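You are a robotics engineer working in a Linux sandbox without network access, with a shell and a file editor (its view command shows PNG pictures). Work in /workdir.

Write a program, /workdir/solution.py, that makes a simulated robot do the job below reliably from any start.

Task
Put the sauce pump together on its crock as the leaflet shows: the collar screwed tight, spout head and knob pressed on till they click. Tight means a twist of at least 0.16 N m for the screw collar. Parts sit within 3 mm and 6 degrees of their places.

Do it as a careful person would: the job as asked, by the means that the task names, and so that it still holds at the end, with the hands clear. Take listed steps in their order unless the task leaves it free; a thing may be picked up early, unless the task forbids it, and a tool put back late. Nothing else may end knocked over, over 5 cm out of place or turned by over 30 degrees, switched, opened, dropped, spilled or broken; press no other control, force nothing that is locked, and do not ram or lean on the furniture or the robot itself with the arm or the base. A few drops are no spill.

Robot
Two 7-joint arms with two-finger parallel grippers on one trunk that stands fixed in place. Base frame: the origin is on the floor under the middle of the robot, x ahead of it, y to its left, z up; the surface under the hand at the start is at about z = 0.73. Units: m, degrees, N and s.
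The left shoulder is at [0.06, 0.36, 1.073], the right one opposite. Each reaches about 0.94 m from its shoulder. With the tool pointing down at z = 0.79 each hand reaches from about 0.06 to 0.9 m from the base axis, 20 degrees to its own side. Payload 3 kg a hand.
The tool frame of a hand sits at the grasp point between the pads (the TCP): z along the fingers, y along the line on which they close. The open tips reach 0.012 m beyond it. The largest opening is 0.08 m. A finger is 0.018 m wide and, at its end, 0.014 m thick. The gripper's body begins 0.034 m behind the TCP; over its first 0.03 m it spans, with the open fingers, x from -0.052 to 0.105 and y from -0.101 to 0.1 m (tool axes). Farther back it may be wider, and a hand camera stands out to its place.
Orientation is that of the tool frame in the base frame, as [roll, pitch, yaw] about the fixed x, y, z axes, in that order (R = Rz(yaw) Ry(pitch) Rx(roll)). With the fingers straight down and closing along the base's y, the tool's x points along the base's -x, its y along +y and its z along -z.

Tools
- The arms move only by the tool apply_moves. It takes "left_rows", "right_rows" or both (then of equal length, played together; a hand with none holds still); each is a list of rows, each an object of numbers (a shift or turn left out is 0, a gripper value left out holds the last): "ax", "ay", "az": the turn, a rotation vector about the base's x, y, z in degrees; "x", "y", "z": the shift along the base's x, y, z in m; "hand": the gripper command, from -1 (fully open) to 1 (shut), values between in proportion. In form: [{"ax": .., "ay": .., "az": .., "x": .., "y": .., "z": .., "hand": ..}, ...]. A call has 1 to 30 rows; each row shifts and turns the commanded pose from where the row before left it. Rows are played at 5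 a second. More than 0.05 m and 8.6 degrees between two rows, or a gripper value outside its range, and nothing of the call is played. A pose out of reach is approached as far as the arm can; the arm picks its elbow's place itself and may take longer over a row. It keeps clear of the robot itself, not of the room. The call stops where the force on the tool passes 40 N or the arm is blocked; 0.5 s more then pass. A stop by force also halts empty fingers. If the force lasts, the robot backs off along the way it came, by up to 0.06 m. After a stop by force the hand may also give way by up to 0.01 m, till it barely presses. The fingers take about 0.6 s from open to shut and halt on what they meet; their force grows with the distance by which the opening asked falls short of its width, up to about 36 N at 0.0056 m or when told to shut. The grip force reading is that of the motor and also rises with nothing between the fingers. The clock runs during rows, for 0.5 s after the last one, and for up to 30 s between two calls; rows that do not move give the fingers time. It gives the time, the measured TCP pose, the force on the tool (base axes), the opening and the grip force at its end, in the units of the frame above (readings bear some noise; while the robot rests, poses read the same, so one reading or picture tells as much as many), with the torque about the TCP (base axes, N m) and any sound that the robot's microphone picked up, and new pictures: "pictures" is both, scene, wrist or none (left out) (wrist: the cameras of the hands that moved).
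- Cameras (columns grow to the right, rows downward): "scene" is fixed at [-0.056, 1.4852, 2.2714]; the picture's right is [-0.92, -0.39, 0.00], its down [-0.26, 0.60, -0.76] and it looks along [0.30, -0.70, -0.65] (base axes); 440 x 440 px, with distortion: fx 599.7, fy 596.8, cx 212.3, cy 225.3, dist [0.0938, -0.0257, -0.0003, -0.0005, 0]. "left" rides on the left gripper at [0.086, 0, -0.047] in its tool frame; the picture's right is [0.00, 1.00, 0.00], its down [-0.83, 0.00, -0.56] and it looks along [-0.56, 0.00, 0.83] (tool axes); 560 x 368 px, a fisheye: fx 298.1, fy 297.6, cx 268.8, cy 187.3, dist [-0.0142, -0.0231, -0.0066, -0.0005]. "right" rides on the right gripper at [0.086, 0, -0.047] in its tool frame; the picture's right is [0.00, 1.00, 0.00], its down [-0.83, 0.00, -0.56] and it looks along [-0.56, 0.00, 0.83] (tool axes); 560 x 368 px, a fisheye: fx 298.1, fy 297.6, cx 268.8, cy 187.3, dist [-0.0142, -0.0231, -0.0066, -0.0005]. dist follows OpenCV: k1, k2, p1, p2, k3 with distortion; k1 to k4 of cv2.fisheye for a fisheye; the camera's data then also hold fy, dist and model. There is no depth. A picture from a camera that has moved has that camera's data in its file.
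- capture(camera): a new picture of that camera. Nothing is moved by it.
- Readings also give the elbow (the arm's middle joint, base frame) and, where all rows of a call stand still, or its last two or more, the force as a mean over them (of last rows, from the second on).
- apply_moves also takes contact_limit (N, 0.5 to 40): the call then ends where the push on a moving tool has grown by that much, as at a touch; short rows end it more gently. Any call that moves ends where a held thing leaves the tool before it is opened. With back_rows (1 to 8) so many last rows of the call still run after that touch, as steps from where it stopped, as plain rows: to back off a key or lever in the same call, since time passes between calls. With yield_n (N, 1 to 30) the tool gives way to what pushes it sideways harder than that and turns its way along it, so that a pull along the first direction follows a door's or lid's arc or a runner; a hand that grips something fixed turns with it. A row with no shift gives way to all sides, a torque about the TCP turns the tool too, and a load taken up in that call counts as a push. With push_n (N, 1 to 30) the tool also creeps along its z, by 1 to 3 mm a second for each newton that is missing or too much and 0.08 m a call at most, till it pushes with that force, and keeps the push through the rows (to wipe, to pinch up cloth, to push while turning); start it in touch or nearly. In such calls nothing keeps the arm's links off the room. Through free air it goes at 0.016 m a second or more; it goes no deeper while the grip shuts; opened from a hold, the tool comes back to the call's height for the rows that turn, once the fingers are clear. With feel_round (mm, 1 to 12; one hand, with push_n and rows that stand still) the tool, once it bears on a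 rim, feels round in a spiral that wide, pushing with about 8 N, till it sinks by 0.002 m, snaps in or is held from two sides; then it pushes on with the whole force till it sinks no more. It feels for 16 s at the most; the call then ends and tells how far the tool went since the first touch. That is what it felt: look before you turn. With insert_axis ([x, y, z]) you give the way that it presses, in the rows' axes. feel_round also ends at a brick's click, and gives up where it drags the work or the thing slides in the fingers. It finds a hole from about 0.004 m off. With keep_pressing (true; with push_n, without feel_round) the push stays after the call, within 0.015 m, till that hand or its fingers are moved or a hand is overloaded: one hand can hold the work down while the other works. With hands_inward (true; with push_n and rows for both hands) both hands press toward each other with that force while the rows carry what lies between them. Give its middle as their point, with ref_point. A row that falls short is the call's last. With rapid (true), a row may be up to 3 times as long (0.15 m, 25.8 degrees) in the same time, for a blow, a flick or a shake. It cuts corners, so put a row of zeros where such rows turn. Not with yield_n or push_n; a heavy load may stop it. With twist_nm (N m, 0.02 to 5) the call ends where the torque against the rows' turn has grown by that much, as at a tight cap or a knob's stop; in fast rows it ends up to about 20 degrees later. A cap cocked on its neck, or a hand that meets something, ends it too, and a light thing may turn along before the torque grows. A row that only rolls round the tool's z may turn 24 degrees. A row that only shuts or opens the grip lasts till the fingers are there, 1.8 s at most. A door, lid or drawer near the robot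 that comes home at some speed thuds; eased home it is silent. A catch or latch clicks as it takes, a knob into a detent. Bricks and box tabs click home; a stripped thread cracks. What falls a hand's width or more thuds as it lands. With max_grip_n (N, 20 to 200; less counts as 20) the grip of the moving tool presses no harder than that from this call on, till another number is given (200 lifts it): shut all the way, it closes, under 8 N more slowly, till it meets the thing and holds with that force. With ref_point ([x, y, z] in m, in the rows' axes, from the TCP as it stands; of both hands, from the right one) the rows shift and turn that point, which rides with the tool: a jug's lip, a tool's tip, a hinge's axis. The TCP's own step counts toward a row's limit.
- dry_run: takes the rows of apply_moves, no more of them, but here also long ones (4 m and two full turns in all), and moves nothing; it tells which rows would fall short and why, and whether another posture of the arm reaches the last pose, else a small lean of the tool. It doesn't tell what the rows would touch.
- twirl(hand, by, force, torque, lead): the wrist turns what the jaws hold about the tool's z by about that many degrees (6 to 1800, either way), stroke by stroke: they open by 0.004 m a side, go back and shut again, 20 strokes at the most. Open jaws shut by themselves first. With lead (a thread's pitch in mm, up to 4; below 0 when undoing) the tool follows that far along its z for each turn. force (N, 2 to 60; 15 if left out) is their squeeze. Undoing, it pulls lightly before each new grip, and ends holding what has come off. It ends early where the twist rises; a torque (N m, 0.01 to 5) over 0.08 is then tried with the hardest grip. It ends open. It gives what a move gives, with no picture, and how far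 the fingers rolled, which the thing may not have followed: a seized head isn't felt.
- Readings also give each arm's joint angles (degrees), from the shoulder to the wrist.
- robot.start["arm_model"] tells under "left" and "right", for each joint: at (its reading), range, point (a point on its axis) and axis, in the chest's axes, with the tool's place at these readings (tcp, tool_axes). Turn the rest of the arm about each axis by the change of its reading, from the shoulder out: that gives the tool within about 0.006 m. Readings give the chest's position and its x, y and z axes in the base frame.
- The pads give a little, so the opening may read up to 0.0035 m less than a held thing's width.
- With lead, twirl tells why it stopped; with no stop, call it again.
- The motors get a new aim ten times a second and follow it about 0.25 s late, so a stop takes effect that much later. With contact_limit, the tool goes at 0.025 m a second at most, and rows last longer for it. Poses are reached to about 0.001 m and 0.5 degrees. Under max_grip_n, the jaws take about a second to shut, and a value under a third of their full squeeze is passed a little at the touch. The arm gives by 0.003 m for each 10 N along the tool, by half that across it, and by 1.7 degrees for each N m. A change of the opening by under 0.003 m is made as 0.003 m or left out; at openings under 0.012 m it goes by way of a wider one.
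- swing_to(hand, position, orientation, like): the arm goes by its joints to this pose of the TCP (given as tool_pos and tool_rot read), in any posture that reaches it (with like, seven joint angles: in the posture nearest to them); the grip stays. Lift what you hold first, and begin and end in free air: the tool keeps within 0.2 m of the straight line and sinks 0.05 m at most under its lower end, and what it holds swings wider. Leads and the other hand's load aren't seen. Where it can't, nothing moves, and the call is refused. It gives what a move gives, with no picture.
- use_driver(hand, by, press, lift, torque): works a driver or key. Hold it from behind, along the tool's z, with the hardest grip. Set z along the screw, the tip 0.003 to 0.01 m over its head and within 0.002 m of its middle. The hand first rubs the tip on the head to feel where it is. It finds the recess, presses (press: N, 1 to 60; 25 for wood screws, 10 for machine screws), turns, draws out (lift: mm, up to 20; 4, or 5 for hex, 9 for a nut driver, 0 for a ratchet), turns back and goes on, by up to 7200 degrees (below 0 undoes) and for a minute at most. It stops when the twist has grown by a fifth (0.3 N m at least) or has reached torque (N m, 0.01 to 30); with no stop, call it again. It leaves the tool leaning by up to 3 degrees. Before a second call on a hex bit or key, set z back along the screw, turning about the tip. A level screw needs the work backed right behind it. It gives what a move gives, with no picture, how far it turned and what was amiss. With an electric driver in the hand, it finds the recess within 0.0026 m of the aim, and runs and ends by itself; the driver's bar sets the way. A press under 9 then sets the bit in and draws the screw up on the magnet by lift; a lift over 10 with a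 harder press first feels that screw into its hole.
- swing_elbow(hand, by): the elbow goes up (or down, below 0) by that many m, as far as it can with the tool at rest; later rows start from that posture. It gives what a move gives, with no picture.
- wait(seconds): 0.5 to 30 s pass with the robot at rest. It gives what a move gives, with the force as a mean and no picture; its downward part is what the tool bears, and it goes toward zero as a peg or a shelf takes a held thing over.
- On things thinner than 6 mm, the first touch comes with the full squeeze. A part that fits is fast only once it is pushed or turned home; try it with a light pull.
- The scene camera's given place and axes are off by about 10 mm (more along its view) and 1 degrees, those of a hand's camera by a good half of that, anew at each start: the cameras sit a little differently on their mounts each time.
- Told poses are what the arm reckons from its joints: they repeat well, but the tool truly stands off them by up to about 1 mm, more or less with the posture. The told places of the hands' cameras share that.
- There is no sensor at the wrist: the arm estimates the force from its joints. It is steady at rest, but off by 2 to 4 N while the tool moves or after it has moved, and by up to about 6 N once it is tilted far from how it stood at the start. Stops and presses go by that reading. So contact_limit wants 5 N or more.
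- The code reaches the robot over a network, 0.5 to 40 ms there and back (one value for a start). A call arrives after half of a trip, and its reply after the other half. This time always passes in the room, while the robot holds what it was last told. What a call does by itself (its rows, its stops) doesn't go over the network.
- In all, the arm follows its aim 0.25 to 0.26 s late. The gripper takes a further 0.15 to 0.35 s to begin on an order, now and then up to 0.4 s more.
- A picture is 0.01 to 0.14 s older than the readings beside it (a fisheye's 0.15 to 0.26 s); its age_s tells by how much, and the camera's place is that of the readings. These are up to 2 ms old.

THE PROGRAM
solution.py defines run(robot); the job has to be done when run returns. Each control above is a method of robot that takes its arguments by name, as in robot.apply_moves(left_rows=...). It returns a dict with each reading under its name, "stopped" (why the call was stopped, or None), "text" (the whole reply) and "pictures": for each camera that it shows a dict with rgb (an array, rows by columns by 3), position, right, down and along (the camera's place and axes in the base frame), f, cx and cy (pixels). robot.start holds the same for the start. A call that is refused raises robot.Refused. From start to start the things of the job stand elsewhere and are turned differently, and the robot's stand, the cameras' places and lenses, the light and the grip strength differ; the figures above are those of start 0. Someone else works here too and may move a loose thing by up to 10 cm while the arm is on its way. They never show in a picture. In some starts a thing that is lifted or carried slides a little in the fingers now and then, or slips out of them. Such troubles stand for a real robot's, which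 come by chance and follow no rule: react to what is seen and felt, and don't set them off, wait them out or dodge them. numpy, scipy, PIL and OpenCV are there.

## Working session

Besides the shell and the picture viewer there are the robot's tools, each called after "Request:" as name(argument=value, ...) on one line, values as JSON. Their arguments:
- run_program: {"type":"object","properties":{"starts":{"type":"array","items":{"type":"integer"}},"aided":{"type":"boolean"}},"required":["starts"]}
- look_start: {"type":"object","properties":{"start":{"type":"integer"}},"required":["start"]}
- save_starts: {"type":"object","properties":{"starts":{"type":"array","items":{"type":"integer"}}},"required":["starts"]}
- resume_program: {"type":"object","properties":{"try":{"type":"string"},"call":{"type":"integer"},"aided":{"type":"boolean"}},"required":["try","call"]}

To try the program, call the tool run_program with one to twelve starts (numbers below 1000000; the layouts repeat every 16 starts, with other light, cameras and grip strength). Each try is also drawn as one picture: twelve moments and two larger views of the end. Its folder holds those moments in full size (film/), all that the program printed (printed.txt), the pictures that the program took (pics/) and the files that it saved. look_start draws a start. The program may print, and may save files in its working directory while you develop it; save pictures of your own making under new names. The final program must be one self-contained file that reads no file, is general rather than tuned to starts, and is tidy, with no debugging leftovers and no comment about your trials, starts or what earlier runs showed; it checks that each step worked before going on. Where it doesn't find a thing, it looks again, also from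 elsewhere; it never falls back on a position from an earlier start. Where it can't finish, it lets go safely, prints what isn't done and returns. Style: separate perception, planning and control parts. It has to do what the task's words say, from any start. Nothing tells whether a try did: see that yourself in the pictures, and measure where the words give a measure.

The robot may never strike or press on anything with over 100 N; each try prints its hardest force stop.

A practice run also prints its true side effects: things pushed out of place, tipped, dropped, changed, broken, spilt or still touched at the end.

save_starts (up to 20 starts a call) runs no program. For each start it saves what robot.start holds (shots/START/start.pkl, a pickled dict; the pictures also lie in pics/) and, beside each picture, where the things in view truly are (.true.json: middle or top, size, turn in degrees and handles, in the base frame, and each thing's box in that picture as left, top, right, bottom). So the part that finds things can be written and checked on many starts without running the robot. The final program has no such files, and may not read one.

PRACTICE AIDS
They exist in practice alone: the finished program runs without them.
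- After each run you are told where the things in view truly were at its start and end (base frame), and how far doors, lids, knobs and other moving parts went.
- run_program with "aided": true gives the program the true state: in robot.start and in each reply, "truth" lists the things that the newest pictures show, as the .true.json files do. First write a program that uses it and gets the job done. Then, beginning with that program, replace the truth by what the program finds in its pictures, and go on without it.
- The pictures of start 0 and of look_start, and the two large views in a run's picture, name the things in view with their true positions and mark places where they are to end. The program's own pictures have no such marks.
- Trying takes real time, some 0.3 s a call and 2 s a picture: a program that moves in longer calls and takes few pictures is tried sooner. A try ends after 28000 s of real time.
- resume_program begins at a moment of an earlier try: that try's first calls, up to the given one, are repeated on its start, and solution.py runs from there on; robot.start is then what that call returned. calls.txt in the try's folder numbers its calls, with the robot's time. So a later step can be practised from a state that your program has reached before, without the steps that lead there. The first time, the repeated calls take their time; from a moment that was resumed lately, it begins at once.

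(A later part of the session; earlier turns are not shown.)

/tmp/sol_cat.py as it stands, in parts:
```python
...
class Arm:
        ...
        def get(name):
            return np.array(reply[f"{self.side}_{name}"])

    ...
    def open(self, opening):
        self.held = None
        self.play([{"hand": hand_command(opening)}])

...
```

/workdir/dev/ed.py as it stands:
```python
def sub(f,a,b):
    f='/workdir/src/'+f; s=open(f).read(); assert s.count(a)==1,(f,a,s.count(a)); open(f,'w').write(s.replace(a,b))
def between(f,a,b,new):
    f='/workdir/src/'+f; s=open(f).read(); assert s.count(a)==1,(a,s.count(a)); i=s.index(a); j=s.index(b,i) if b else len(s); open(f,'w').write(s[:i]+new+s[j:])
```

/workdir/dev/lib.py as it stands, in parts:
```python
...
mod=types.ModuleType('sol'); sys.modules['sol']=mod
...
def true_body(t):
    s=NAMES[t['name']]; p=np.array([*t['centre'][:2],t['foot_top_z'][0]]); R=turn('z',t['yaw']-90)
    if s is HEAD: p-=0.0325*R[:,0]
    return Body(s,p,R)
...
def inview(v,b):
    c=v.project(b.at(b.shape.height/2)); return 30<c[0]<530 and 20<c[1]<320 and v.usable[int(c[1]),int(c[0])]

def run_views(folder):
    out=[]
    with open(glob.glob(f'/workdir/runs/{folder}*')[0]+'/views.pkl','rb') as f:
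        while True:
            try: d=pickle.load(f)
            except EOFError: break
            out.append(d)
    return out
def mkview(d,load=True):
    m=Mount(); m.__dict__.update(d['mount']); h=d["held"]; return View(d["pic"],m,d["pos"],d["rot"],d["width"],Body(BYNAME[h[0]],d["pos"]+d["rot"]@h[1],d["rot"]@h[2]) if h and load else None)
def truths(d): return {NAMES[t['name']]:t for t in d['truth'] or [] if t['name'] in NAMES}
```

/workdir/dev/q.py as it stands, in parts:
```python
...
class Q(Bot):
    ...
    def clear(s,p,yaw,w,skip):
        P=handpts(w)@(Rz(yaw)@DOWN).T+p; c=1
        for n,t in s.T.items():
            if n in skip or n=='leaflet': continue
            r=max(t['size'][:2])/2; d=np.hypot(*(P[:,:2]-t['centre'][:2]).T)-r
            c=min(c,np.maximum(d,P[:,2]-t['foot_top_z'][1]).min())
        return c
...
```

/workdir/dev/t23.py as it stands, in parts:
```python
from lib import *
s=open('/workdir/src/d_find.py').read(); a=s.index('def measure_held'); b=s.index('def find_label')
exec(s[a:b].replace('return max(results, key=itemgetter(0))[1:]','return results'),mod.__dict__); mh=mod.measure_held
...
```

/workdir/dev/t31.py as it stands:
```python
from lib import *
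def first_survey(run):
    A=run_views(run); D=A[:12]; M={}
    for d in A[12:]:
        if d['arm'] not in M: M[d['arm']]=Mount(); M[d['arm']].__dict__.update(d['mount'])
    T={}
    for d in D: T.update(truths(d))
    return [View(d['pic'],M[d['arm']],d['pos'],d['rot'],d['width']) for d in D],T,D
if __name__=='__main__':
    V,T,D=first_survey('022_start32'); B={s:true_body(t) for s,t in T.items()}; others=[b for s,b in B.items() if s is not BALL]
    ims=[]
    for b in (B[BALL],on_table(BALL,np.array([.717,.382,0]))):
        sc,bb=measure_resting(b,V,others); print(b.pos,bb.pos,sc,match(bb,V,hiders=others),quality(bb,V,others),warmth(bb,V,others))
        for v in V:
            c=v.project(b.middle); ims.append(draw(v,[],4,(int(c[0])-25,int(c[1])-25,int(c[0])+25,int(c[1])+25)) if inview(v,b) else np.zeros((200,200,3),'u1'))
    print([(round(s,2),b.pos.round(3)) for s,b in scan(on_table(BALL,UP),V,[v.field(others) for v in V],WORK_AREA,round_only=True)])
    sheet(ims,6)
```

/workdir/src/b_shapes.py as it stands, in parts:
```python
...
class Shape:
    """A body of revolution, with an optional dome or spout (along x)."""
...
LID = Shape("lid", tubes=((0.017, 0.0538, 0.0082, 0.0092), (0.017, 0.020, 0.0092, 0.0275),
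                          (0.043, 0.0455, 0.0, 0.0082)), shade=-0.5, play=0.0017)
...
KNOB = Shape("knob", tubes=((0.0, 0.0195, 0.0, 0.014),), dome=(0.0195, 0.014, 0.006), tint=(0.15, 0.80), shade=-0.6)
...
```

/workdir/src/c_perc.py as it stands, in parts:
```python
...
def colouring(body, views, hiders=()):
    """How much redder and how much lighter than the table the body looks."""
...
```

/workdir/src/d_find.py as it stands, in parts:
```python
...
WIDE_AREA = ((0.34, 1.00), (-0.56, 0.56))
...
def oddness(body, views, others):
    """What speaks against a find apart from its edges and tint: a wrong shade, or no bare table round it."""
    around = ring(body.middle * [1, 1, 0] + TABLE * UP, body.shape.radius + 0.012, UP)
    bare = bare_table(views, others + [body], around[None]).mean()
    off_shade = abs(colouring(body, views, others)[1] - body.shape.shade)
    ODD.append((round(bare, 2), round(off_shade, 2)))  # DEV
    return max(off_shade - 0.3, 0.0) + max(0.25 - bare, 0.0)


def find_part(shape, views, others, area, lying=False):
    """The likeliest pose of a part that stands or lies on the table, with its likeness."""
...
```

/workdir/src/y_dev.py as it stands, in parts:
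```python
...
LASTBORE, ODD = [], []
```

```bash
cd /workdir/dev; python - <<'EOF'
from ed import *
sub('d_find.py','max(0.25 - bare, 0.0)','max(0.4 - bare, 0.0)')
EOF
cat > t34.py <<'EOF'
from t31 import *
mod.trace=lambda *a:None
runs=['022_start32','022_start36','022_start37','022_start46','021_start1','021_start2']
if sys.argv[1]=='0':
  K=[]
  for run in runs:
    A=run_views(run); V,T,D=first_survey(run); B=[true_body(t) for t in T.values()]; k=[b for b in B if b.shape is KNOB][0]; print(run,'survey',colouring(k,V,B).round(2),end=' ')
    for d in A[12:]:
        v=mkview(d); B=[true_body(t) for t in truths(d).values() if not t['tilt']]
        for b in B:
            if b.shape is KNOB and np.linalg.norm(v.eye-b.middle)<0.3 and inview(v,b) and not d['held']: print(f"{colouring(b,[v],B)[0]:.2f}{'^' if b.pos[2]>.8 else ''}",end=' ')
    print()
else:
  mod.CONE=Shape('c',tubes=((0,.001,0,.001),))
  for run in runs:
    V,T,D=first_survey(run); B=[true_body(t) for t in T.values()]; ODD.clear(); find_part(LID,V,B,WIDE_AREA); print(run,[[float(round(x,2)) for x in o[:4]]+o[4].tolist() for o in sorted(ODD,key=lambda o:-o[3])[:2]],flush=True)
EOF
(timeout 570 python t34.py 0 > /tmp/a0.txt 2>&1 & timeout 570 python t34.py 1 > /tmp/a1.txt 2>&1; wait); cat /tmp/a0.txt /tmp/a1.txt
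python - <<'EOF'
import pickle,numpy as np
def load(r):
    out=[]
    with open(f'/workdir/runs/{r}/truths.pkl','rb') as f:
        while True:
            try: out.append(pickle.load(f))
            except EOFError: return out
for r in ('022_start32','021_start1'):
  last={}
  for n,d in load(r):
    for s in ('left','right'):
        if f'{s}_tool_pos' not in d: continue
        p=d[f'{s}_tool_pos']; q=d[f'{s}_joint angles']
        if (abs(p[0]-.38)<.005 or n==0 or (r[-2:]=='32' and 146<n<177 and s=='left')) and last.get(s)!=q: print(r,n,s,p,q,d[f'{s}_elbow'])
        last[s]=q
EOF
```

```text
022_start32 survey [ 0.41 -0.69] 0.28 0.46 0.51 0.48 
022_start36 survey [ 0.3  -0.53] 0.13 0.38 0.58 0.33 0.63^ 0.43^ 
022_start37 survey [ 0.27 -0.59] 0.30 0.40 0.18 0.38 0.34 0.33 0.62^ 0.72^ 
022_start46 survey [ 0.32 -0.57] 0.35 0.21 0.42 0.57 0.63^ 0.44^ 
021_start1 survey [ 0.46 -0.77] 0.60 0.50 0.59 0.58 0.58 0.60 0.42 0.55 0.51 0.56 0.56^ 0.37^ 
021_start2 survey [ 0.3  -0.47] 0.31 0.19 0.36 0.37 0.41 0.20^ 0.41^ 
022_start32 [[1.0, 0.14000000059604645, 0.62, 0.62, 0.61, -0.35], [0.55, 0.3199999928474426, 0.3, 0.28, 0.77, -0.31]]
022_start36 [[1.0, 0.10000000149011612, 0.59, 0.59, 0.61, -0.3], [0.54, 0.3700000047683716, 0.32, 0.25, 0.76, -0.26]]
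022_start37 [[1.0, 0.14000000059604645, 0.62, 0.62, 0.56, -0.4], [0.49, 0.36000001430511475, 0.27, 0.21, 0.7, -0.4]]
022_start46 [[1.0, 0.009999999776482582, 0.58, 0.58, 0.61, -0.24], [0.53, 0.3799999952316284, 0.29, 0.21, 0.76, -0.21]]
021_start1 [[1.0, 0.11999999731779099, 0.56, 0.56, 0.61, -0.3], [0.0, 0.38999998569488525, 0.67, 0.18, 0.7, 0.53]]
021_start2 [[1.0, 0.18000000715255737, 0.57, 0.57, 0.61, -0.35], [0.33, 0.36000001430511475, 0.41, 0.28, 0.78, -0.33]]
022_start32 0 left [0.5744, 0.2786, 1.0124] [6.6, -0.7, 2.4, 128.5, 0.1, 52.1, 9.0] [0.1381, 0.3479, 1.39]
022_start32 0 right [0.5, -0.1544, 1.0555] [19.3, -9.6, 5.6, 131.8, 1.1, 57.7, 24.3] [0.084, -0.3432, 1.398]
022_start32 2 right [0.3796, -0.4803, 1.0801] [-0.3, -40.1, -18.5, 152.4, -12.6, 66.7, -9.6] [-0.0839, -0.385, 1.365]
022_start32 3 right [0.3793, -0.4803, 1.0802] [-0.3, -40.0, -18.3, 152.4, -12.7, 66.7, -9.4] [-0.0831, -0.385, 1.3651]
022_start32 5 right [0.3793, -0.4802, 1.0801] [-0.3, -40.0, -18.3, 152.4, -12.8, 66.7, -9.4] [-0.084, -0.3849, 1.365]
022_start32 6 right [0.3795, -0.4803, 1.08] [-0.3, -40.0, -18.3, 152.4, -12.7, 66.7, -9.4] [-0.0829, -0.385, 1.365]
022_start32 15 left [0.3798, 0.4792, 1.0802] [8.5, -42.3, -26.1, 152.1, -18.0, 68.2, -4.5] [-0.091, 0.4189, 1.356]
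022_start32 16 left [0.3801, 0.4787, 1.0804] [8.5, -42.2, -25.9, 152.0, -18.0, 68.2, -4.2] [-0.0898, 0.4188, 1.3569]
022_start32 17 left [0.3803, 0.4789, 1.0802] [8.5, -42.1, -25.9, 152.0, -18.0, 68.2, -4.2] [-0.0898, 0.4188, 1.3569]
022_start32 18 left [0.3801, 0.4788, 1.0804] [8.4, -42.1, -25.9, 152.0, -18.0, 68.2, -4.2] [-0.0898, 0.4188, 1.3569]
022_start32 19 left [0.3803, 0.4788, 1.0802] [8.5, -42.1, -25.9, 152.0, -17.9, 68.2, -4.2] [-0.0898, 0.4188, 1.3569]
022_start32 22 left [0.3802, 0.4788, 1.0803] [8.4, -42.1, -25.9, 152.0, -17.9, 68.2, -4.2] [-0.0898, 0.4188, 1.3569]
022_start32 28 left [0.3804, 0.4786, 1.08] [8.4, -42.1, -25.8, 152.0, -17.9, 68.2, -4.2] [-0.0898, 0.4188, 1.3569]
022_start32 28 right [0.3795, -0.4797, 1.08] [14.9, -44.7, -31.4, 151.8, -22.6, 69.8, -0.6] [-0.0961, -0.4462, 1.347]
022_start32 31 right [0.3796, -0.4793, 1.0801] [14.9, -44.7, -31.3, 151.8, -22.6, 69.8, -0.5] [-0.0951, -0.446, 1.347]
022_start32 32 right [0.3798, -0.4793, 1.08] [14.9, -44.6, -31.3, 151.8, -22.6, 69.9, -0.5] [-0.0951, -0.446, 1.347]
022_start32 33 right [0.3797, -0.4793, 1.08] [14.9, -44.6, -31.3, 151.8, -22.6, 69.8, -0.5] [-0.0951, -0.446, 1.347]
022_start32 42 right [0.38, -0.4793, 1.0799] [14.9, -44.6, -31.3, 151.8, -22.6, 69.9, -0.5] [-0.0951, -0.446, 1.347]
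022_start32 43 right [0.3798, -0.4793, 1.08] [14.8, -44.6, -31.3, 151.8, -22.6, 69.8, -0.5] [-0.0951, -0.445, 1.347]
022_start32 57 left [0.3791, 0.4808, 1.0803] [14.9, -44.7, -31.5, 151.7, -22.8, 70.1, -0.7] [-0.095, 0.446, 1.3473]
022_start32 57 right [0.3798, -0.4794, 1.0799] [14.8, -44.6, -31.3, 151.8, -22.5, 69.8, -0.5] [-0.0951, -0.445, 1.347]
022_start32 60 left [0.379, 0.4802, 1.0809] [14.9, -44.6, -31.3, 151.6, -22.8, 70.2, -0.7] [-0.0951, 0.446, 1.3481]
022_start32 61 left [0.3793, 0.4804, 1.0807] [14.9, -44.5, -31.3, 151.6, -22.7, 70.2, -0.7] [-0.0951, 0.446, 1.3481]
022_start32 62 left [0.3793, 0.4804, 1.0807] [14.9, -44.6, -31.3, 151.6, -22.7, 70.2, -0.7] [-0.0951, 0.446, 1.3481]
022_start32 63 left [0.3793, 0.4804, 1.0807] [14.9, -44.5, -31.3, 151.6, -22.7, 70.2, -0.7] [-0.0951, 0.446, 1.3481]
022_start32 89 right [0.3803, -0.4794, 1.0792] [-11.1, -38.4, -8.6, 152.8, -5.7, 65.3, -15.1] [-0.072, -0.3469, 1.3709]
022_start32 92 right [0.3805, -0.479, 1.079] [-11.0, -38.3, -8.5, 152.8, -5.8, 65.3, -15.1] [-0.072, -0.3469, 1.3719]
022_start32 104 left [0.3802, 0.4801, 1.0798] [35.9, -57.5, -46.7, 150.0, -38.6, 79.7, 13.9] [-0.0959, 0.5469, 1.291]
022_start32 104 right [0.3811, -0.4788, 1.0791] [-11.0, -38.3, -8.5, 152.7, -5.7, 65.3, -15.1] [-0.072, -0.3469, 1.3719]
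022_start32 105 left [0.3797, 0.4799, 1.0802] [35.9, -57.2, -46.7, 149.8, -38.3, 79.9, 13.9] [-0.0948, 0.5462, 1.292]
022_start32 107 left [0.3797, 0.4799, 1.0802] [35.9, -57.2, -46.7, 149.8, -38.3, 79.8, 13.9] [-0.095, 0.546, 1.2921]
022_start32 113 left [0.3799, 0.4801, 1.08] [35.8, -57.2, -46.7, 149.8, -38.3, 79.8, 13.9] [-0.095, 0.546, 1.2921]
022_start32 114 left [0.3798, 0.4801, 1.0801] [35.8, -57.2, -46.7, 149.8, -38.3, 79.8, 13.8] [-0.095, 0.546, 1.2921]
022_start32 115 left [0.3797, 0.4801, 1.0801] [35.8, -57.1, -46.6, 149.8, -38.3, 79.8, 13.8] [-0.095, 0.546, 1.2921]
022_start32 116 left [0.3799, 0.4801, 1.0801] [35.8, -57.1, -46.7, 149.8, -38.3, 79.8, 13.8] [-0.095, 0.546, 1.2921]
022_start32 117 left [0.3798, 0.4801, 1.0801] [35.8, -57.1, -46.6, 149.8, -38.2, 79.8, 13.8] [-0.095, 0.546, 1.2921]
022_start32 117 right [0.3798, -0.4805, 1.0802] [4.5, -41.3, -22.7, 152.3, -15.8, 67.2, -6.3] [-0.088, -0.404, 1.361]
022_start32 118 right [0.3797, -0.4809, 1.0798] [4.5, -41.3, -22.7, 152.4, -15.8, 67.2, -6.3] [-0.089, -0.4039, 1.361]
022_start32 119 right [0.3797, -0.4801, 1.0798] [4.5, -41.3, -22.6, 152.4, -15.8, 67.2, -6.3] [-0.088, -0.404, 1.3609]
022_start32 129 right [0.3797, -0.4802, 1.0798] [4.5, -41.3, -22.6, 152.4, -15.7, 67.2, -6.3] [-0.088, -0.403, 1.361]
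022_start32 130 left [0.3788, 0.4801, 1.0807] [121.6, 45.5, -147.0, 151.5, 24.4, 71.0, -42.5] [0.0061, 0.186, 1.344]
022_start32 131 left [0.3792, 0.48, 1.0806] [121.5, 45.5, -146.8, 151.4, 24.4, 71.0, -42.3] [0.006, 0.1849, 1.3441]
022_start32 135 left [0.3792, 0.48, 1.0806] [121.5, 45.5, -146.8, 151.4, 24.4, 71.1, -42.3] [0.006, 0.1849, 1.3441]
022_start32 135 right [0.3794, -0.4806, 1.0801] [4.0, -41.0, -22.1, 152.2, -15.6, 67.5, -6.9] [-0.0871, -0.401, 1.362]
022_start32 138 right [0.3791, -0.4806, 1.0803] [4.0, -41.0, -22.0, 152.2, -15.6, 67.5, -6.9] [-0.0871, -0.401, 1.362]
022_start32 147 left [0.7307, 0.3785, 0.7633] [142.1, -58.4, -137.3, 94.7, -57.0, 47.8, 86.2] [0.3321, 0.501, 1.1871]
022_start32 148 left [0.7301, 0.3784, 0.7825] [140.8, -56.4, -135.8, 96.2, -56.3, 48.4, 85.9] [0.326, 0.5027, 1.1988]
022_start32 149 left [0.7309, 0.3791, 0.9808] [132.1, -40.3, -121.4, 96.1, -42.3, 64.5, 78.0] [0.2709, 0.4891, 1.2858]
022_start32 150 left [0.3802, 0.4795, 1.0793] [41.2, -62.5, -49.6, 149.5, -43.0, 83.6, 18.5] [-0.0912, 0.5761, 1.266]
022_start32 150 right [0.3797, -0.4803, 1.0799] [4.0, -41.0, -22.0, 152.2, -15.5, 67.5, -6.9] [-0.0871, -0.401, 1.362]
022_start32 151 left [0.3798, 0.48, 1.0794] [41.2, -62.4, -49.6, 149.4, -42.9, 83.8, 18.5] [-0.091, 0.5761, 1.2669]
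022_start32 152 left [0.3798, 0.4798, 1.0794] [41.3, -62.4, -49.6, 149.4, -42.9, 83.8, 18.5] [-0.0899, 0.5758, 1.2668]
022_start32 153 left [0.3795, 0.4795, 1.0794] [41.2, -62.4, -49.6, 149.4, -42.9, 83.8, 18.5] [-0.0909, 0.575, 1.267]
022_start32 155 left [0.38, 0.4797, 1.0792] [41.2, -62.4, -49.6, 149.4, -42.8, 83.8, 18.5] [-0.09, 0.5749, 1.2671]
022_start32 156 left [0.3798, 0.4796, 1.0793] [41.2, -62.4, -49.6, 149.4, -42.9, 83.8, 18.5] [-0.09, 0.5749, 1.2671]
022_start32 157 left [0.3797, 0.4795, 1.0794] [41.2, -62.3, -49.6, 149.4, -42.8, 83.7, 18.5] [-0.0911, 0.5751, 1.2669]
022_start32 159 left [0.3799, 0.4795, 1.0793] [41.2, -62.3, -49.6, 149.4, -42.8, 83.7, 18.4] [-0.0911, 0.5751, 1.2669]
022_start32 163 left [0.38, 0.4796, 1.0792] [41.1, -62.3, -49.6, 149.4, -42.8, 83.7, 18.4] [-0.0908, 0.575, 1.2671]
022_start32 163 right [0.38, -0.4795, 1.0801] [18.6, -46.4, -34.3, 151.7, -25.5, 70.8, 2.2] [-0.0979, -0.4621, 1.3402]
022_start32 164 left [0.519, 0.2407, 1.0005] [98.6, -17.5, -82.0, 129.8, -15.9, 63.7, 27.0] [0.153, 0.4309, 1.378]
022_start32 164 right [0.38, -0.4794, 1.0802] [18.5, -46.3, -34.2, 151.7, -25.5, 70.8, 2.5] [-0.0971, -0.461, 1.3411]
022_start32 165 left [0.5188, 0.2402, 1.0006] [98.2, -17.7, -81.7, 130.0, -16.0, 63.4, 27.1] [0.153, 0.4319, 1.3778]
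022_start32 165 right [0.3801, -0.4793, 1.0802] [18.5, -46.3, -34.2, 151.7, -25.5, 70.9, 2.5] [-0.0971, -0.461, 1.3411]
022_start32 166 left [0.7202, 0.1422, 1.0] [156.4, -44.7, -122.4, 85.0, -38.4, 72.0, 38.4] [0.32, 0.3979, 1.2671]
022_start32 167 left [0.7201, 0.1403, 0.9999] [156.6, -44.8, -122.4, 84.8, -38.5, 72.1, 38.5] [0.321, 0.3971, 1.2661]
022_start32 168 left [0.66, 0.2604, 1.0002] [123.7, -46.3, -100.1, 107.2, -48.5, 70.8, -50.5] [0.26, 0.5129, 1.2813]
022_start32 168 right [0.38, -0.4794, 1.0802] [18.5, -46.3, -34.2, 151.7, -25.4, 70.8, 2.5] [-0.0971, -0.461, 1.3411]
022_start32 169 left [0.6602, 0.2602, 1.0001] [123.8, -46.2, -100.2, 107.2, -48.5, 70.8, -50.3] [0.26, 0.5129, 1.2813]
022_start32 169 right [0.38, -0.4794, 1.0801] [18.5, -46.3, -34.1, 151.7, -25.5, 70.8, 2.5] [-0.0971, -0.461, 1.3411]
022_start32 170 left [0.7603, 0.2401, 0.9994] [143.4, -60.7, -104.5, 79.0, -58.4, 82.9, -113.4] [0.337, 0.4659, 1.21]
022_start32 170 right [0.3801, -0.4796, 1.0801] [18.4, -46.3, -34.1, 151.7, -25.5, 70.8, 2.5] [-0.0971, -0.461, 1.3411]
022_start32 171 left [0.7602, 0.2404, 0.9995] [143.3, -60.6, -104.5, 79.1, -58.4, 82.9, -113.3] [0.337, 0.4659, 1.21]
022_start32 172 left [0.5201, 0.0014, 0.9996] [156.1, -33.5, -110.5, 107.8, -26.3, 69.4, 55.5] [0.2729, 0.37, 1.3201]
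022_start32 172 right [0.3799, -0.4795, 1.0802] [18.4, -46.2, -34.1, 151.7, -25.4, 70.8, 2.4] [-0.0971, -0.461, 1.3411]
022_start32 173 left [0.521, 0.0012, 0.9998] [156.1, -33.6, -110.6, 107.7, -26.4, 69.5, 55.5] [0.2729, 0.37, 1.3201]
022_start32 174 left [0.6382, 0.0182, 1.0003] [163.9, -40.4, -120.8, 92.7, -35.3, 67.7, 118.6] [0.307, 0.358, 1.286]
022_start32 175 left [0.639, 0.0196, 1.0005] [163.6, -40.2, -120.8, 93.2, -35.4, 67.1, 118.9] [0.3069, 0.3589, 1.2869]
022_start32 180 left [0.38, 0.48, 1.0802] [51.1, -73.0, -53.4, 147.6, -50.0, 93.4, 25.5] [-0.0689, 0.6261, 1.213]
022_start32 181 left [0.3796, 0.4803, 1.0803] [51.1, -72.7, -53.4, 147.5, -50.0, 93.5, 25.6] [-0.0691, 0.6251, 1.2138]
022_start32 182 left [0.38, 0.4805, 1.0801] [51.1, -72.7, -53.5, 147.5, -50.0, 93.5, 25.6] [-0.0691, 0.6251, 1.2138]
022_start32 183 left [0.3801, 0.4802, 1.0801] [51.1, -72.7, -53.4, 147.5, -50.0, 93.4, 25.6] [-0.0691, 0.6251, 1.2138]
022_start32 185 left [0.38, 0.4802, 1.0801] [51.1, -72.7, -53.4, 147.5, -49.9, 93.4, 25.6] [-0.0691, 0.6251, 1.2138]
022_start32 187 left [0.3799, 0.4802, 1.0801] [51.1, -72.6, -53.4, 147.5, -49.9, 93.4, 25.6] [-0.0691, 0.6251, 1.2138]
022_start32 189 left [0.38, 0.4804, 1.08] [51.0, -72.6, -53.4, 147.5, -49.9, 93.4, 25.5] [-0.0691, 0.6251, 1.2138]
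022_start32 190 left [0.38, 0.4803, 1.0801] [51.0, -72.6, -53.4, 147.5, -49.9, 93.3, 25.5] [-0.0692, 0.625, 1.2149]
022_start32 193 left [0.3804, 0.4807, 1.0797] [51.0, -72.5, -53.4, 147.5, -49.9, 93.3, 25.5] [-0.0689, 0.624, 1.2151]
022_start32 193 right [0.3804, -0.4798, 1.0786] [32.5, -55.0, -44.8, 150.6, -36.4, 77.2, 11.8] [-0.0989, -0.5299, 1.3019]
022_start32 194 right [0.3801, -0.4801, 1.0791] [32.5, -54.9, -44.6, 150.5, -36.3, 77.3, 12.1] [-0.0981, -0.529, 1.303]
022_start32 195 right [0.3803, -0.48, 1.079] [32.5, -54.8, -44.6, 150.5, -36.3, 77.3, 12.1] [-0.098, -0.5298, 1.3031]
022_start32 198 right [0.3801, -0.48, 1.0792] [32.5, -54.8, -44.6, 150.5, -36.2, 77.3, 12.0] [-0.098, -0.529, 1.3029]
022_start32 199 right [0.3802, -0.4802, 1.0791] [32.5, -54.8, -44.6, 150.5, -36.3, 77.3, 12.0] [-0.098, -0.529, 1.3029]
022_start32 200 right [0.3801, -0.4803, 1.0791] [32.4, -54.8, -44.6, 150.5, -36.3, 77.3, 12.0] [-0.098, -0.529, 1.3029]
022_start32 201 right [0.3801, -0.4803, 1.0791] [32.4, -54.8, -44.6, 150.5, -36.2, 77.3, 12.0] [-0.098, -0.529, 1.3029]
022_start32 202 right [0.3801, -0.4803, 1.0791] [32.4, -54.8, -44.6, 150.5, -36.2, 77.2, 12.0] [-0.098, -0.529, 1.3029]
022_start32 210 left [0.3809, 0.479, 1.0795] [51.1, -73.2, -53.5, 147.9, -50.3, 93.0, 26.0] [-0.0698, 0.626, 1.2111]
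022_start32 210 right [0.3805, -0.4801, 1.0787] [32.4, -54.7, -44.5, 150.5, -36.2, 77.2, 12.0] [-0.098, -0.529, 1.3029]
022_start32 211 left [0.3804, 0.4788, 1.08] [51.1, -73.0, -53.4, 147.8, -50.3, 93.1, 26.1] [-0.0688, 0.626, 1.213]
022_start32 212 left [0.3806, 0.4789, 1.0799] [51.1, -73.0, -53.4, 147.8, -50.2, 93.1, 26.1] [-0.0689, 0.625, 1.2131]
022_start32 213 left [0.3805, 0.479, 1.0799] [51.0, -73.0, -53.4, 147.8, -50.2, 93.1, 26.1] [-0.0689, 0.625, 1.2131]
022_start32 216 left [0.3805, 0.479, 1.0799] [51.0, -72.9, -53.4, 147.8, -50.2, 93.1, 26.1] [-0.0689, 0.625, 1.2131]
022_start32 219 left [0.3805, 0.4791, 1.0799] [51.0, -72.9, -53.4, 147.8, -50.1, 93.0, 26.0] [-0.0701, 0.6251, 1.2131]
022_start32 221 left [0.3805, 0.4789, 1.0799] [50.9, -72.9, -53.4, 147.9, -50.1, 93.0, 26.0] [-0.0701, 0.6251, 1.2131]
022_start32 222 left [0.3806, 0.479, 1.0799] [51.0, -72.9, -53.4, 147.8, -50.1, 93.0, 26.0] [-0.0701, 0.6251, 1.2131]
022_start32 223 left [0.3806, 0.4791, 1.0798] [50.9, -72.8, -53.4, 147.8, -50.1, 93.0, 26.0] [-0.0701, 0.6251, 1.2131]
022_start32 223 right [0.3803, -0.4798, 1.08] [46.4, -67.8, -52.0, 148.6, -46.8, 88.4, 22.1] [-0.0821, -0.6029, 1.2388]
022_start32 224 right [0.3796, -0.4804, 1.0808] [46.3, -67.6, -51.8, 148.4, -46.6, 88.6, 22.1] [-0.082, -0.6019, 1.2411]
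022_start32 225 right [0.3797, -0.4803, 1.0808] [46.3, -67.5, -51.8, 148.4, -46.6, 88.6, 22.1] [-0.081, -0.6018, 1.2409]
022_start32 226 right [0.3798, -0.4802, 1.0808] [46.3, -67.5, -51.8, 148.4, -46.6, 88.5, 22.1] [-0.081, -0.6018, 1.2409]
022_start32 227 right [0.3801, -0.48, 1.0807] [46.3, -67.5, -51.8, 148.4, -46.5, 88.5, 22.1] [-0.081, -0.6018, 1.2409]
022_start32 230 right [0.38, -0.4801, 1.0807] [46.3, -67.4, -51.8, 148.4, -46.5, 88.5, 22.1] [-0.0811, -0.6019, 1.2422]
022_start32 232 right [0.38, -0.4801, 1.0807] [46.3, -67.4, -51.8, 148.4, -46.5, 88.4, 22.1] [-0.0809, -0.601, 1.242]
022_start32 233 right [0.38, -0.4801, 1.0807] [46.2, -67.4, -51.8, 148.4, -46.5, 88.4, 22.1] [-0.0809, -0.601, 1.242]
022_start32 234 right [0.3798, -0.4801, 1.0808] [46.2, -67.4, -51.8, 148.4, -46.5, 88.4, 22.0] [-0.0809, -0.601, 1.242]
022_start32 235 right [0.38, -0.4801, 1.0807] [46.2, -67.4, -51.7, 148.4, -46.5, 88.4, 22.0] [-0.0809, -0.601, 1.242]
022_start32 240 left [0.3796, 0.4801, 1.0807] [51.2, -73.6, -53.4, 147.8, -50.4, 93.7, 25.7] [-0.0699, 0.6268, 1.2091]
022_start32 240 right [0.3801, -0.4801, 1.0804] [46.2, -67.3, -51.8, 148.4, -46.4, 88.4, 22.0] [-0.0809, -0.601, 1.242]
021_start1 0 left [0.5315, 0.295, 1.0869] [1.5, -13.0, 6.0, 130.6, 1.5, 62.3, 6.8] [0.068, 0.351, 1.3991]
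021_start1 0 right [0.5776, -0.2167, 1.0952] [10.6, -2.8, 4.7, 118.3, 0.3, 64.6, 15.2] [0.1239, -0.341, 1.393]
< truncated lines 131-135 >
...6.0, -12.0] [-0.0789, -0.368, 1.368]
021_start1 14 right [0.3797, -0.48, 1.0796] [-4.9, -39.2, -14.2, 152.6, -9.7, 66.1, -12.0] [-0.0789, -0.368, 1.368]
021_start1 15 left [0.3784, 0.4801, 1.0801] [5.2, -41.8, -23.2, 152.6, -16.4, 67.4, -6.3] [-0.0911, 0.406, 1.3589]
021_start1 15 right [0.3796, -0.48, 1.0796] [-4.9, -39.2, -14.2, 152.6, -9.7, 66.1, -12.1] [-0.0789, -0.368, 1.368]
021_start1 16 left [0.3792, 0.4798, 1.0801] [5.1, -41.6, -23.0, 152.4, -16.4, 67.4, -6.0] [-0.089, 0.4062, 1.3601]
021_start1 18 left [0.3788, 0.4799, 1.0802] [5.1, -41.6, -23.0, 152.5, -16.4, 67.4, -6.0] [-0.089, 0.4062, 1.3601]
021_start1 19 left [0.3792, 0.48, 1.0801] [5.1, -41.6, -23.1, 152.4, -16.4, 67.4, -6.0] [-0.089, 0.4062, 1.3601]
021_start1 20 left [0.3791, 0.4797, 1.0802] [5.1, -41.6, -23.0, 152.4, -16.4, 67.4, -6.0] [-0.089, 0.4062, 1.3601]
021_start1 26 left [0.3791, 0.4799, 1.0801] [5.1, -41.6, -23.0, 152.5, -16.4, 67.4, -6.0] [-0.089, 0.4062, 1.3601]
021_start1 27 left [0.3792, 0.4799, 1.0801] [5.1, -41.6, -23.0, 152.4, -16.4, 67.4, -6.0] [-0.089, 0.4062, 1.3601]
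021_start1 28 left [0.379, 0.4796, 1.0802] [5.1, -41.6, -23.0, 152.4, -16.3, 67.5, -6.0] [-0.089, 0.4062, 1.3601]
021_start1 28 right [0.3792, -0.4797, 1.0789] [9.3, -42.6, -26.6, 152.3, -19.2, 68.3, -3.7] [-0.0919, -0.4219, 1.355]
021_start1 31 right [0.38, -0.4791, 1.0797] [9.4, -42.5, -26.6, 152.1, -18.9, 68.3, -3.6] [-0.091, -0.4221, 1.356]
021_start1 34 right [0.3798, -0.4792, 1.0797] [9.3, -42.5, -26.6, 152.1, -18.9, 68.3, -3.6] [-0.091, -0.4221, 1.356]
021_start1 36 right [0.3799, -0.4791, 1.0797] [9.4, -42.5, -26.6, 152.1, -18.9, 68.2, -3.6] [-0.091, -0.4221, 1.356]
021_start1 37 right [0.3798, -0.4791, 1.0797] [9.3, -42.5, -26.6, 152.1, -18.9, 68.3, -3.6] [-0.091, -0.4221, 1.356]
021_start1 42 right [0.3802, -0.479, 1.0796] [9.4, -42.5, -26.6, 152.1, -18.9, 68.3, -3.6] [-0.091, -0.4221, 1.356]
021_start1 43 right [0.3799, -0.4792, 1.0797] [9.3, -42.5, -26.6, 152.2, -18.9, 68.2, -3.6] [-0.091, -0.4221, 1.356]
021_start1 44 right [0.38, -0.479, 1.0797] [9.3, -42.5, -26.6, 152.1, -18.9, 68.2, -3.6] [-0.091, -0.4221, 1.356]
021_start1 46 right [0.38, -0.4792, 1.0797] [9.3, -42.5, -26.6, 152.1, -18.9, 68.3, -3.6] [-0.091, -0.4221, 1.356]
021_start1 47 right [0.3799, -0.4792, 1.0797] [9.3, -42.5, -26.6, 152.1, -18.9, 68.2, -3.6] [-0.091, -0.4221, 1.356]
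021_start1 48 right [0.3799, -0.4791, 1.0797] [9.3, -42.5, -26.6, 152.1, -18.9, 68.3, -3.6] [-0.091, -0.4221, 1.356]
021_start1 49 right [0.3798, -0.4791, 1.0797] [9.3, -42.5, -26.6, 152.1, -18.9, 68.2, -3.6] [-0.091, -0.4221, 1.356]
021_start1 52 right [0.3798, -0.4791, 1.0797] [9.3, -42.5, -26.6, 152.1, -18.9, 68.3, -3.6] [-0.091, -0.4221, 1.356]
021_start1 53 right [0.3799, -0.4791, 1.0797] [9.3, -42.5, -26.6, 152.1, -18.9, 68.2, -3.6] [-0.091, -0.4221, 1.356]
021_start1 69 right [0.3799, -0.4796, 1.0795] [9.3, -42.5, -26.6, 152.1, -18.9, 68.2, -3.7] [-0.091, -0.4221, 1.356]
021_start1 70 right [0.3801, -0.4792, 1.0795] [9.3, -42.5, -26.6, 152.1, -18.9, 68.2, -3.6] [-0.091, -0.4221, 1.356]
021_start1 82 right [0.3796, -0.4793, 1.0798] [9.2, -42.5, -26.6, 152.2, -18.9, 68.2, -3.7] [-0.091, -0.4221, 1.356]
021_start1 83 right [0.3799, -0.479, 1.0797] [9.3, -42.5, -26.6, 152.1, -18.9, 68.3, -3.6] [-0.091, -0.4221, 1.356]
021_start1 86 right [0.38, -0.4792, 1.0797] [9.3, -42.5, -26.6, 152.1, -18.9, 68.2, -3.7] [-0.091, -0.4221, 1.356]
021_start1 89 right [0.38, -0.4792, 1.0796] [9.2, -42.5, -26.6, 152.1, -18.9, 68.2, -3.7] [-0.091, -0.4221, 1.356]
021_start1 91 right [0.38, -0.4792, 1.0797] [9.3, -42.5, -26.6, 152.1, -18.9, 68.2, -3.7] [-0.091, -0.4221, 1.356]
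021_start1 92 right [0.3801, -0.4792, 1.0796] [9.3, -42.5, -26.6, 152.1, -18.8, 68.2, -3.7] [-0.091, -0.4221, 1.356]
021_start1 93 right [0.38, -0.4792, 1.0796] [9.2, -42.5, -26.6, 152.1, -18.9, 68.2, -3.7] [-0.091, -0.4221, 1.356]
021_start1 94 right [0.38, -0.4792, 1.0796] [9.2, -42.5, -26.6, 152.1, -18.8, 68.2, -3.7] [-0.091, -0.4221, 1.356]
021_start1 99 right [0.3801, -0.4792, 1.0796] [9.2, -42.5, -26.5, 152.1, -18.8, 68.2, -3.7] [-0.091, -0.4221, 1.356]
021_start1 108 right [0.38, -0.4796, 1.0795] [9.2, -42.5, -26.6, 152.1, -18.9, 68.2, -3.7] [-0.091, -0.4221, 1.356]
021_start1 109 right [0.3802, -0.4792, 1.0796] [9.2, -42.4, -26.5, 152.1, -18.8, 68.2, -3.7] [-0.091, -0.4221, 1.356]
021_start1 112 right [0.3801, -0.4792, 1.0796] [9.2, -42.5, -26.5, 152.1, -18.8, 68.2, -3.7] [-0.091, -0.4221, 1.356]
021_start1 113 right [0.3802, -0.4792, 1.0796] [9.2, -42.4, -26.5, 152.1, -18.8, 68.2, -3.7] [-0.091, -0.4221, 1.356]
021_start1 135 right [0.38, -0.4796, 1.0795] [9.1, -42.5, -26.5, 152.2, -18.8, 68.2, -3.7] [-0.091, -0.4221, 1.356]
021_start1 136 right [0.3802, -0.4791, 1.0796] [9.2, -42.4, -26.5, 152.1, -18.8, 68.2, -3.7] [-0.091, -0.4221, 1.356]
021_start1 139 right [0.38, -0.4793, 1.0796] [9.1, -42.4, -26.5, 152.1, -18.8, 68.2, -3.7] [-0.091, -0.4221, 1.356]
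021_start1 140 right [0.3801, -0.4792, 1.0796] [9.2, -42.4, -26.5, 152.1, -18.8, 68.2, -3.7] [-0.091, -0.4221, 1.356]
021_start1 141 right [0.3801, -0.4792, 1.0796] [9.1, -42.4, -26.5, 152.1, -18.8, 68.2, -3.7] [-0.091, -0.4221, 1.356]
021_start1 150 right [0.3803, -0.4792, 1.0796] [9.1, -42.4, -26.5, 152.1, -18.8, 68.2, -3.8] [-0.0911, -0.4212, 1.3559]
021_start1 160 right [0.3801, -0.4789, 1.0797] [9.1, -42.4, -26.4, 152.1, -18.7, 68.2, -3.8] [-0.0911, -0.4212, 1.3559]
021_start1 163 right [0.38, -0.4793, 1.0796] [9.1, -42.4, -26.4, 152.1, -18.8, 68.2, -3.8] [-0.0911, -0.4212, 1.3559]
021_start1 164 right [0.3801, -0.4793, 1.0796] [9.1, -42.4, -26.4, 152.1, -18.7, 68.2, -3.8] [-0.0911, -0.4212, 1.3559]
021_start1 172 right [0.38, -0.4793, 1.0796] [9.1, -42.4, -26.4, 152.1, -18.8, 68.1, -3.8] [-0.0911, -0.4212, 1.3559]
021_start1 173 right [0.3802, -0.4792, 1.0796] [9.1, -42.4, -26.4, 152.1, -18.7, 68.2, -3.8] [-0.0911, -0.4212, 1.3559]
021_start1 199 right [0.3799, -0.4793, 1.0797] [9.0, -42.4, -26.4, 152.2, -18.7, 68.1, -3.8] [-0.0911, -0.4212, 1.3559]
021_start1 200 right [0.3801, -0.4793, 1.0796] [9.0, -42.4, -26.4, 152.1, -18.7, 68.2, -3.8] [-0.0911, -0.4212, 1.3559]
021_start1 201 right [0.38, -0.4792, 1.0796] [9.1, -42.4, -26.4, 152.1, -18.7, 68.2, -3.8] [-0.0911, -0.4212, 1.3559]
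021_start1 205 right [0.3801, -0.4792, 1.0796] [9.0, -42.4, -26.4, 152.1, -18.7, 68.2, -3.8] [-0.0911, -0.4212, 1.3559]
021_start1 210 right [0.3801, -0.4792, 1.0796] [9.0, -42.4, -26.4, 152.1, -18.7, 68.1, -3.8] [-0.0911, -0.4212, 1.3559]
021_start1 228 right [0.3803, -0.4795, 1.0795] [9.0, -42.4, -26.3, 152.1, -18.7, 68.1, -3.8] [-0.0911, -0.4212, 1.3559]
021_start1 229 right [0.3803, -0.4795, 1.0795] [9.0, -42.4, -26.4, 152.1, -18.7, 68.1, -3.8] [-0.0911, -0.4212, 1.3559]
021_start1 234 right [0.3803, -0.4796, 1.0795] [9.0, -42.4, -26.3, 152.1, -18.7, 68.1, -3.8] [-0.0911, -0.4212, 1.3559]
021_start1 235 right [0.3798, -0.4795, 1.0796] [9.0, -42.4, -26.4, 152.1, -18.7, 68.1, -3.8] [-0.0911, -0.4212, 1.3559]
021_start1 236 right [0.3797, -0.4795, 1.0796] [9.0, -42.4, -26.3, 152.1, -18.7, 68.1, -3.8] [-0.0911, -0.4212, 1.3559]
021_start1 244 right [0.3803, -0.4795, 1.0796] [9.0, -42.4, -26.3, 152.1, -18.7, 68.1, -3.9] [-0.0911, -0.4212, 1.3559]
021_start1 245 right [0.3803, -0.4795, 1.0796] [9.0, -42.4, -26.3, 152.1, -18.7, 68.1, -3.8] [-0.0911, -0.4212, 1.3559]
021_start1 246 right [0.3802, -0.4796, 1.0796] [9.0, -42.4, -26.3, 152.1, -18.7, 68.1, -3.9] [-0.0911, -0.4212, 1.3559]
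021_start1 247 right [0.3803, -0.4795, 1.0796] [9.0, -42.4, -26.3, 152.1, -18.6, 68.1, -3.9] [-0.0911, -0.4212, 1.3559]
021_start1 252 right [0.3796, -0.4795, 1.0798] [8.9, -42.4, -26.3, 152.1, -18.6, 68.1, -3.9] [-0.0911, -0.4212, 1.3559]
021_start1 265 right [0.3796, -0.4794, 1.0798] [8.9, -42.3, -26.3, 152.1, -18.6, 68.1, -3.9] [-0.0911, -0.4212, 1.3559]
021_start1 272 right [0.3805, -0.4795, 1.0796] [8.9, -42.3, -26.2, 152.1, -18.6, 68.1, -3.9] [-0.091, -0.4201, 1.356]
021_start1 274 right [0.3805, -0.4795, 1.0796] [8.9, -42.3, -26.3, 152.1, -18.6, 68.1, -3.9] [-0.091, -0.4201, 1.356]
021_start1 276 right [0.3804, -0.4796, 1.0796] [8.9, -42.3, -26.2, 152.1, -18.6, 68.1, -3.9] [-0.091, -0.4201, 1.356]
021_start1 281 right [0.3796, -0.4795, 1.0798] [8.9, -42.3, -26.3, 152.1, -18.6, 68.1, -3.9] [-0.091, -0.4201, 1.356]
021_start1 282 right [0.3796, -0.4794, 1.0798] [8.9, -42.3, -26.2, 152.1, -18.6, 68.1, -3.9] [-0.091, -0.4201, 1.356]
021_start1 283 right [0.3796, -0.4795, 1.0798] [8.9, -42.3, -26.3, 152.1, -18.6, 68.1, -3.9] [-0.091, -0.4201, 1.356]
021_start1 284 right [0.3797, -0.4794, 1.0797] [8.9, -42.3, -26.2, 152.1, -18.6, 68.1, -3.9] [-0.091, -0.4201, 1.356]
021_start1 286 right [0.3796, -0.4795, 1.0797] [8.9, -42.3, -26.3, 152.1, -18.6, 68.1, -3.9] [-0.091, -0.4201, 1.356]
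021_start1 287 right [0.3797, -0.4795, 1.0797] [8.9, -42.3, -26.2, 152.1, -18.6, 68.1, -3.9] [-0.091, -0.4201, 1.356]
021_start1 295 right [0.3804, -0.4796, 1.0794] [8.9, -42.3, -26.2, 152.2, -18.6, 68.1, -3.9] [-0.091, -0.4201, 1.356]
021_start1 296 right [0.3804, -0.4796, 1.0794] [8.9, -42.3, -26.2, 152.1, -18.6, 68.1, -3.9] [-0.091, -0.4201, 1.356]
021_start1 297 right [0.3803, -0.4795, 1.0795] [8.9, -42.3, -26.2, 152.2, -18.6, 68.1, -3.9] [-0.091, -0.4201, 1.356]
021_start1 298 right [0.3804, -0.4796, 1.0794] [8.9, -42.3, -26.2, 152.1, -18.6, 68.1, -3.9] [-0.091, -0.4201, 1.356]
021_start1 301 right [0.3803, -0.4794, 1.0796] [8.9, -42.4, -26.2, 152.2, -18.6, 68.1, -3.9] [-0.091, -0.4201, 1.356]
021_start1 302 right [0.3802, -0.4795, 1.0796] [8.8, -42.4, -26.2, 152.2, -18.6, 68.1, -3.9] [-0.091, -0.4201, 1.356]
021_start1 313 right [0.3804, -0.4795, 1.0795] [8.8, -42.4, -26.2, 152.2, -18.5, 68.2, -3.9] [-0.091, -0.4201, 1.356]
021_start1 314 right [0.3802, -0.4795, 1.0796] [8.8, -42.4, -26.2, 152.2, -18.6, 68.1, -3.9] [-0.091, -0.4201, 1.356]
021_start1 316 right [0.3802, -0.4795, 1.0796] [8.8, -42.4, -26.2, 152.2, -18.5, 68.1, -3.9] [-0.091, -0.4201, 1.356]
021_start1 324 right [0.3802, -0.4795, 1.0796] [8.8, -42.4, -26.1, 152.2, -18.5, 68.1, -3.9] [-0.091, -0.4201, 1.356]
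021_start1 326 right [0.3802, -0.4795, 1.0796] [8.8, -42.4, -26.2, 152.2, -18.5, 68.1, -3.9] [-0.091, -0.4201, 1.356]
021_start1 327 right [0.3803, -0.4795, 1.0796] [8.8, -42.4, -26.1, 152.2, -18.5, 68.1, -3.9] [-0.091, -0.4201, 1.356]
021_start1 333 right [0.3804, -0.4795, 1.0795] [8.8, -42.4, -26.2, 152.2, -18.5, 68.1, -3.9] [-0.091, -0.4201, 1.356]
021_start1 334 right [0.3803, -0.4793, 1.0796] [8.8, -42.4, -26.1, 152.2, -18.5, 68.1, -4.0] [-0.091, -0.4201, 1.356]
021_start1 341 right [0.3802, -0.4795, 1.0795] [8.8, -42.3, -26.1, 152.2, -18.5, 68.1, -4.0] [-0.091, -0.4201, 1.356]
021_start1 342 right [0.3802, -0.4795, 1.0796] [8.8, -42.4, -26.1, 152.2, -18.5, 68.1, -4.0] [-0.091, -0.4201, 1.356]
021_start1 351 right [0.3799, -0.4795, 1.0797] [8.8, -42.3, -26.1, 152.2, -18.5, 68.1, -4.0] [-0.091, -0.4201, 1.356]
021_start1 352 right [0.3799, -0.4795, 1.0797] [8.8, -42.4, -26.1, 152.2, -18.5, 68.1, -4.0] [-0.091, -0.4201, 1.356]
021_start1 357 right [0.3804, -0.4794, 1.0796] [8.8, -42.3, -26.1, 152.2, -18.5, 68.1, -4.0] [-0.091, -0.4201, 1.356]
021_start1 358 right [0.3802, -0.4795, 1.0796] [8.8, -42.4, -26.1, 152.2, -18.5, 68.1, -4.0] [-0.091, -0.4201, 1.356]
021_start1 360 right [0.38, -0.4793, 1.0798] [8.7, -42.4, -26.1, 152.2, -18.5, 68.1, -4.0] [-0.091, -0.4201, 1.356]
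021_start1 361 right [0.3803, -0.4795, 1.0796] [8.7, -42.3, -26.1, 152.2, -18.5, 68.1, -4.0] [-0.091, -0.4201, 1.356]
021_start1 362 right [0.3803, -0.4795, 1.0796] [8.7, -42.4, -26.1, 152.2, -18.5, 68.1, -4.0] [-0.091, -0.4201, 1.356]
021_start1 363 right [0.3802, -0.4795, 1.0796] [8.7, -42.3, -26.1, 152.2, -18.5, 68.1, -4.0] [-0.091, -0.4201, 1.356]
021_start1 364 left [0.3802, 0.4784, 1.0783] [-52.3, -43.5, 28.6, 152.4, 20.7, 68.4, -38.5] [-0.0099, 0.2048, 1.352]
021_start1 364 right [0.3805, -0.4794, 1.0795] [8.7, -42.4, -26.1, 152.2, -18.5, 68.1, -4.0] [-0.091, -0.4201, 1.356]
021_start1 365 left [0.3803, 0.4782, 1.0784] [-52.2, -43.5, 28.6, 152.4, 20.6, 68.4, -38.5] [-0.0099, 0.2048, 1.352]
021_start1 369 left [0.3803, 0.4782, 1.0784] [-52.2, -43.5, 28.5, 152.4, 20.6, 68.4, -38.5] [-0.01, 0.206, 1.352]
021_start1 369 right [0.3794, -0.4787, 1.0788] [8.9, -42.8, -26.4, 152.5, -18.5, 67.9, -4.3] [-0.093, -0.4211, 1.3552]
021_start1 370 right [0.3801, -0.4785, 1.0796] [8.9, -42.5, -26.1, 152.3, -18.6, 68.1, -4.1] [-0.0911, -0.42, 1.3561]
021_start1 384 left [0.3793, 0.4807, 1.0803] [-54.9, -44.3, 30.4, 151.9, 21.8, 69.5, -39.7] [-0.0041, 0.1971, 1.349]
021_start1 384 right [0.3804, -0.4784, 1.0796] [8.8, -42.5, -26.1, 152.3, -18.6, 68.0, -4.1] [-0.0911, -0.42, 1.3561]
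021_start1 385 left [0.3798, 0.4807, 1.0809] [-54.9, -44.1, 30.4, 151.7, 21.6, 69.5, -39.8] [-0.003, 0.1979, 1.3491]
021_start1 387 left [0.3798, 0.4809, 1.0808] [-54.9, -44.1, 30.4, 151.7, 21.5, 69.5, -39.8] [-0.0029, 0.1977, 1.3499]
021_start1 388 left [0.3798, 0.4809, 1.0808] [-54.9, -44.1, 30.4, 151.7, 21.6, 69.5, -39.8] [-0.0029, 0.1977, 1.3499]
021_start1 389 left [0.3799, 0.4809, 1.0808] [-54.8, -44.0, 30.3, 151.7, 21.5, 69.5, -39.8] [-0.0029, 0.1977, 1.3499]
021_start1 389 right [0.3814, -0.48, 1.0798] [10.6, -42.5, -27.6, 151.8, -20.0, 68.5, -2.8] [-0.0901, -0.427, 1.355]
021_start1 390 right [0.3813, -0.4802, 1.0796] [10.5, -42.6, -27.6, 151.9, -20.0, 68.5, -2.8] [-0.0901, -0.427, 1.355]
021_start1 391 right [0.3813, -0.4801, 1.0796] [10.5, -42.5, -27.6, 151.9, -19.9, 68.5, -2.8] [-0.0901, -0.427, 1.355]
021_start1 394 right [0.3813, -0.4799, 1.0796] [10.5, -42.5, -27.5, 151.9, -19.9, 68.5, -2.8] [-0.0901, -0.427, 1.355]
021_start1 406 right [0.3814, -0.4799, 1.0796] [10.5, -42.5, -27.5, 151.9, -19.9, 68.5, -2.9] [-0.0901, -0.427, 1.355]
021_start1 410 right [0.3813, -0.48, 1.0796] [10.5, -42.5, -27.5, 151.9, -19.9, 68.5, -2.8] [-0.0901, -0.427, 1.355]
021_start1 411 right [0.3814, -0.4799, 1.0796] [10.5, -42.5, -27.5, 151.9, -19.9, 68.5, -2.9] [-0.0901, -0.427, 1.355]
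021_start1 421 right [0.381, -0.48, 1.0797] [10.5, -42.6, -27.5, 151.9, -19.9, 68.5, -2.9] [-0.0902, -0.4259, 1.3549]
021_start1 427 right [0.3812, -0.4801, 1.0797] [10.4, -42.6, -27.5, 151.9, -19.9, 68.5, -2.9] [-0.0902, -0.4259, 1.3549]
021_start1 428 right [0.3811, -0.48, 1.0797] [10.5, -42.6, -27.5, 151.9, -19.9, 68.5, -2.9] [-0.0902, -0.4259, 1.3549]
021_start1 429 right [0.3812, -0.4799, 1.0797] [10.4, -42.5, -27.5, 151.9, -19.9, 68.5, -2.9] [-0.0902, -0.4259, 1.3549]
021_start1 431 right [0.3811, -0.48, 1.0797] [10.4, -42.6, -27.5, 151.9, -19.9, 68.5, -2.9] [-0.0902, -0.4259, 1.3549]
021_start1 432 right [0.381, -0.4801, 1.0797] [10.4, -42.5, -27.5, 151.9, -19.9, 68.5, -2.9] [-0.0902, -0.4259, 1.3549]
021_start1 433 right [0.3811, -0.48, 1.0797] [10.4, -42.5, -27.4, 151.9, -19.9, 68.5, -2.9] [-0.0902, -0.4259, 1.3549]
021_start1 435 left [0.3792, 0.4806, 1.0789] [-53.0, -43.4, 28.7, 152.1, 20.8, 68.9, -39.1] [-0.0071, 0.205, 1.3521]
021_start1 435 right [0.3811, -0.4799, 1.0797] [10.4, -42.6, -27.4, 151.9, -19.9, 68.5, -2.9] [-0.0902, -0.4259, 1.3549]
```

```bash
cd /workdir/dev; cat > t34.py <<'EOF'
from t31 import *
mod.trace=lambda *a:None
for run in ['022_start32','022_start36','022_start46','021_start1','021_start2']:
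    V,T,D=first_survey(run); B=[true_body(t) for t in T.values()]; s,b=find_part(KNOB,V,B,WIDE_AREA); print(run,round(s,2),colouring(b,V,B).round(2),[f'{x.shape.name[:4]} {colouring(x,V,B)[0]:.2f}' for x in B],flush=True)
EOF
python t34.py
```

```text
022_start32 0.42 [-0.01 -0.69] ['croc 0.20', 'lid 0.01', 'barr 0.08', 'ball 0.03', 'spri 0.01', 'plun 0.02', 'coll 0.00', 'spou 0.06', 'knob 0.41']
022_start36 0.52 [ 0.01 -0.44] ['croc 0.20', 'lid 0.02', 'barr 0.10', 'ball -0.00', 'spri 0.00', 'plun 0.01', 'coll 0.01', 'spou 0.05', 'knob 0.30']
022_start46 0.46 [-0.01 -0.35] ['croc 0.20', 'lid 0.02', 'barr 0.12', 'ball 0.00', 'spri 0.01', 'plun 0.02', 'coll 0.01', 'spou 0.01', 'knob 0.32']
021_start1 0.49 [-0.  -0.4] ['croc 0.19', 'lid 0.00', 'barr 0.09', 'ball 0.03', 'spri 0.02', 'plun 0.01', 'coll -0.00', 'spou 0.06', 'knob 0.46']
021_start2 0.49 [-0.02 -0.65] ['croc 0.19', 'lid 0.00', 'barr 0.09', 'ball 0.04', 'spri 0.02', 'plun 0.02', 'coll 0.00', 'spou 0.07', 'knob 0.30']
```

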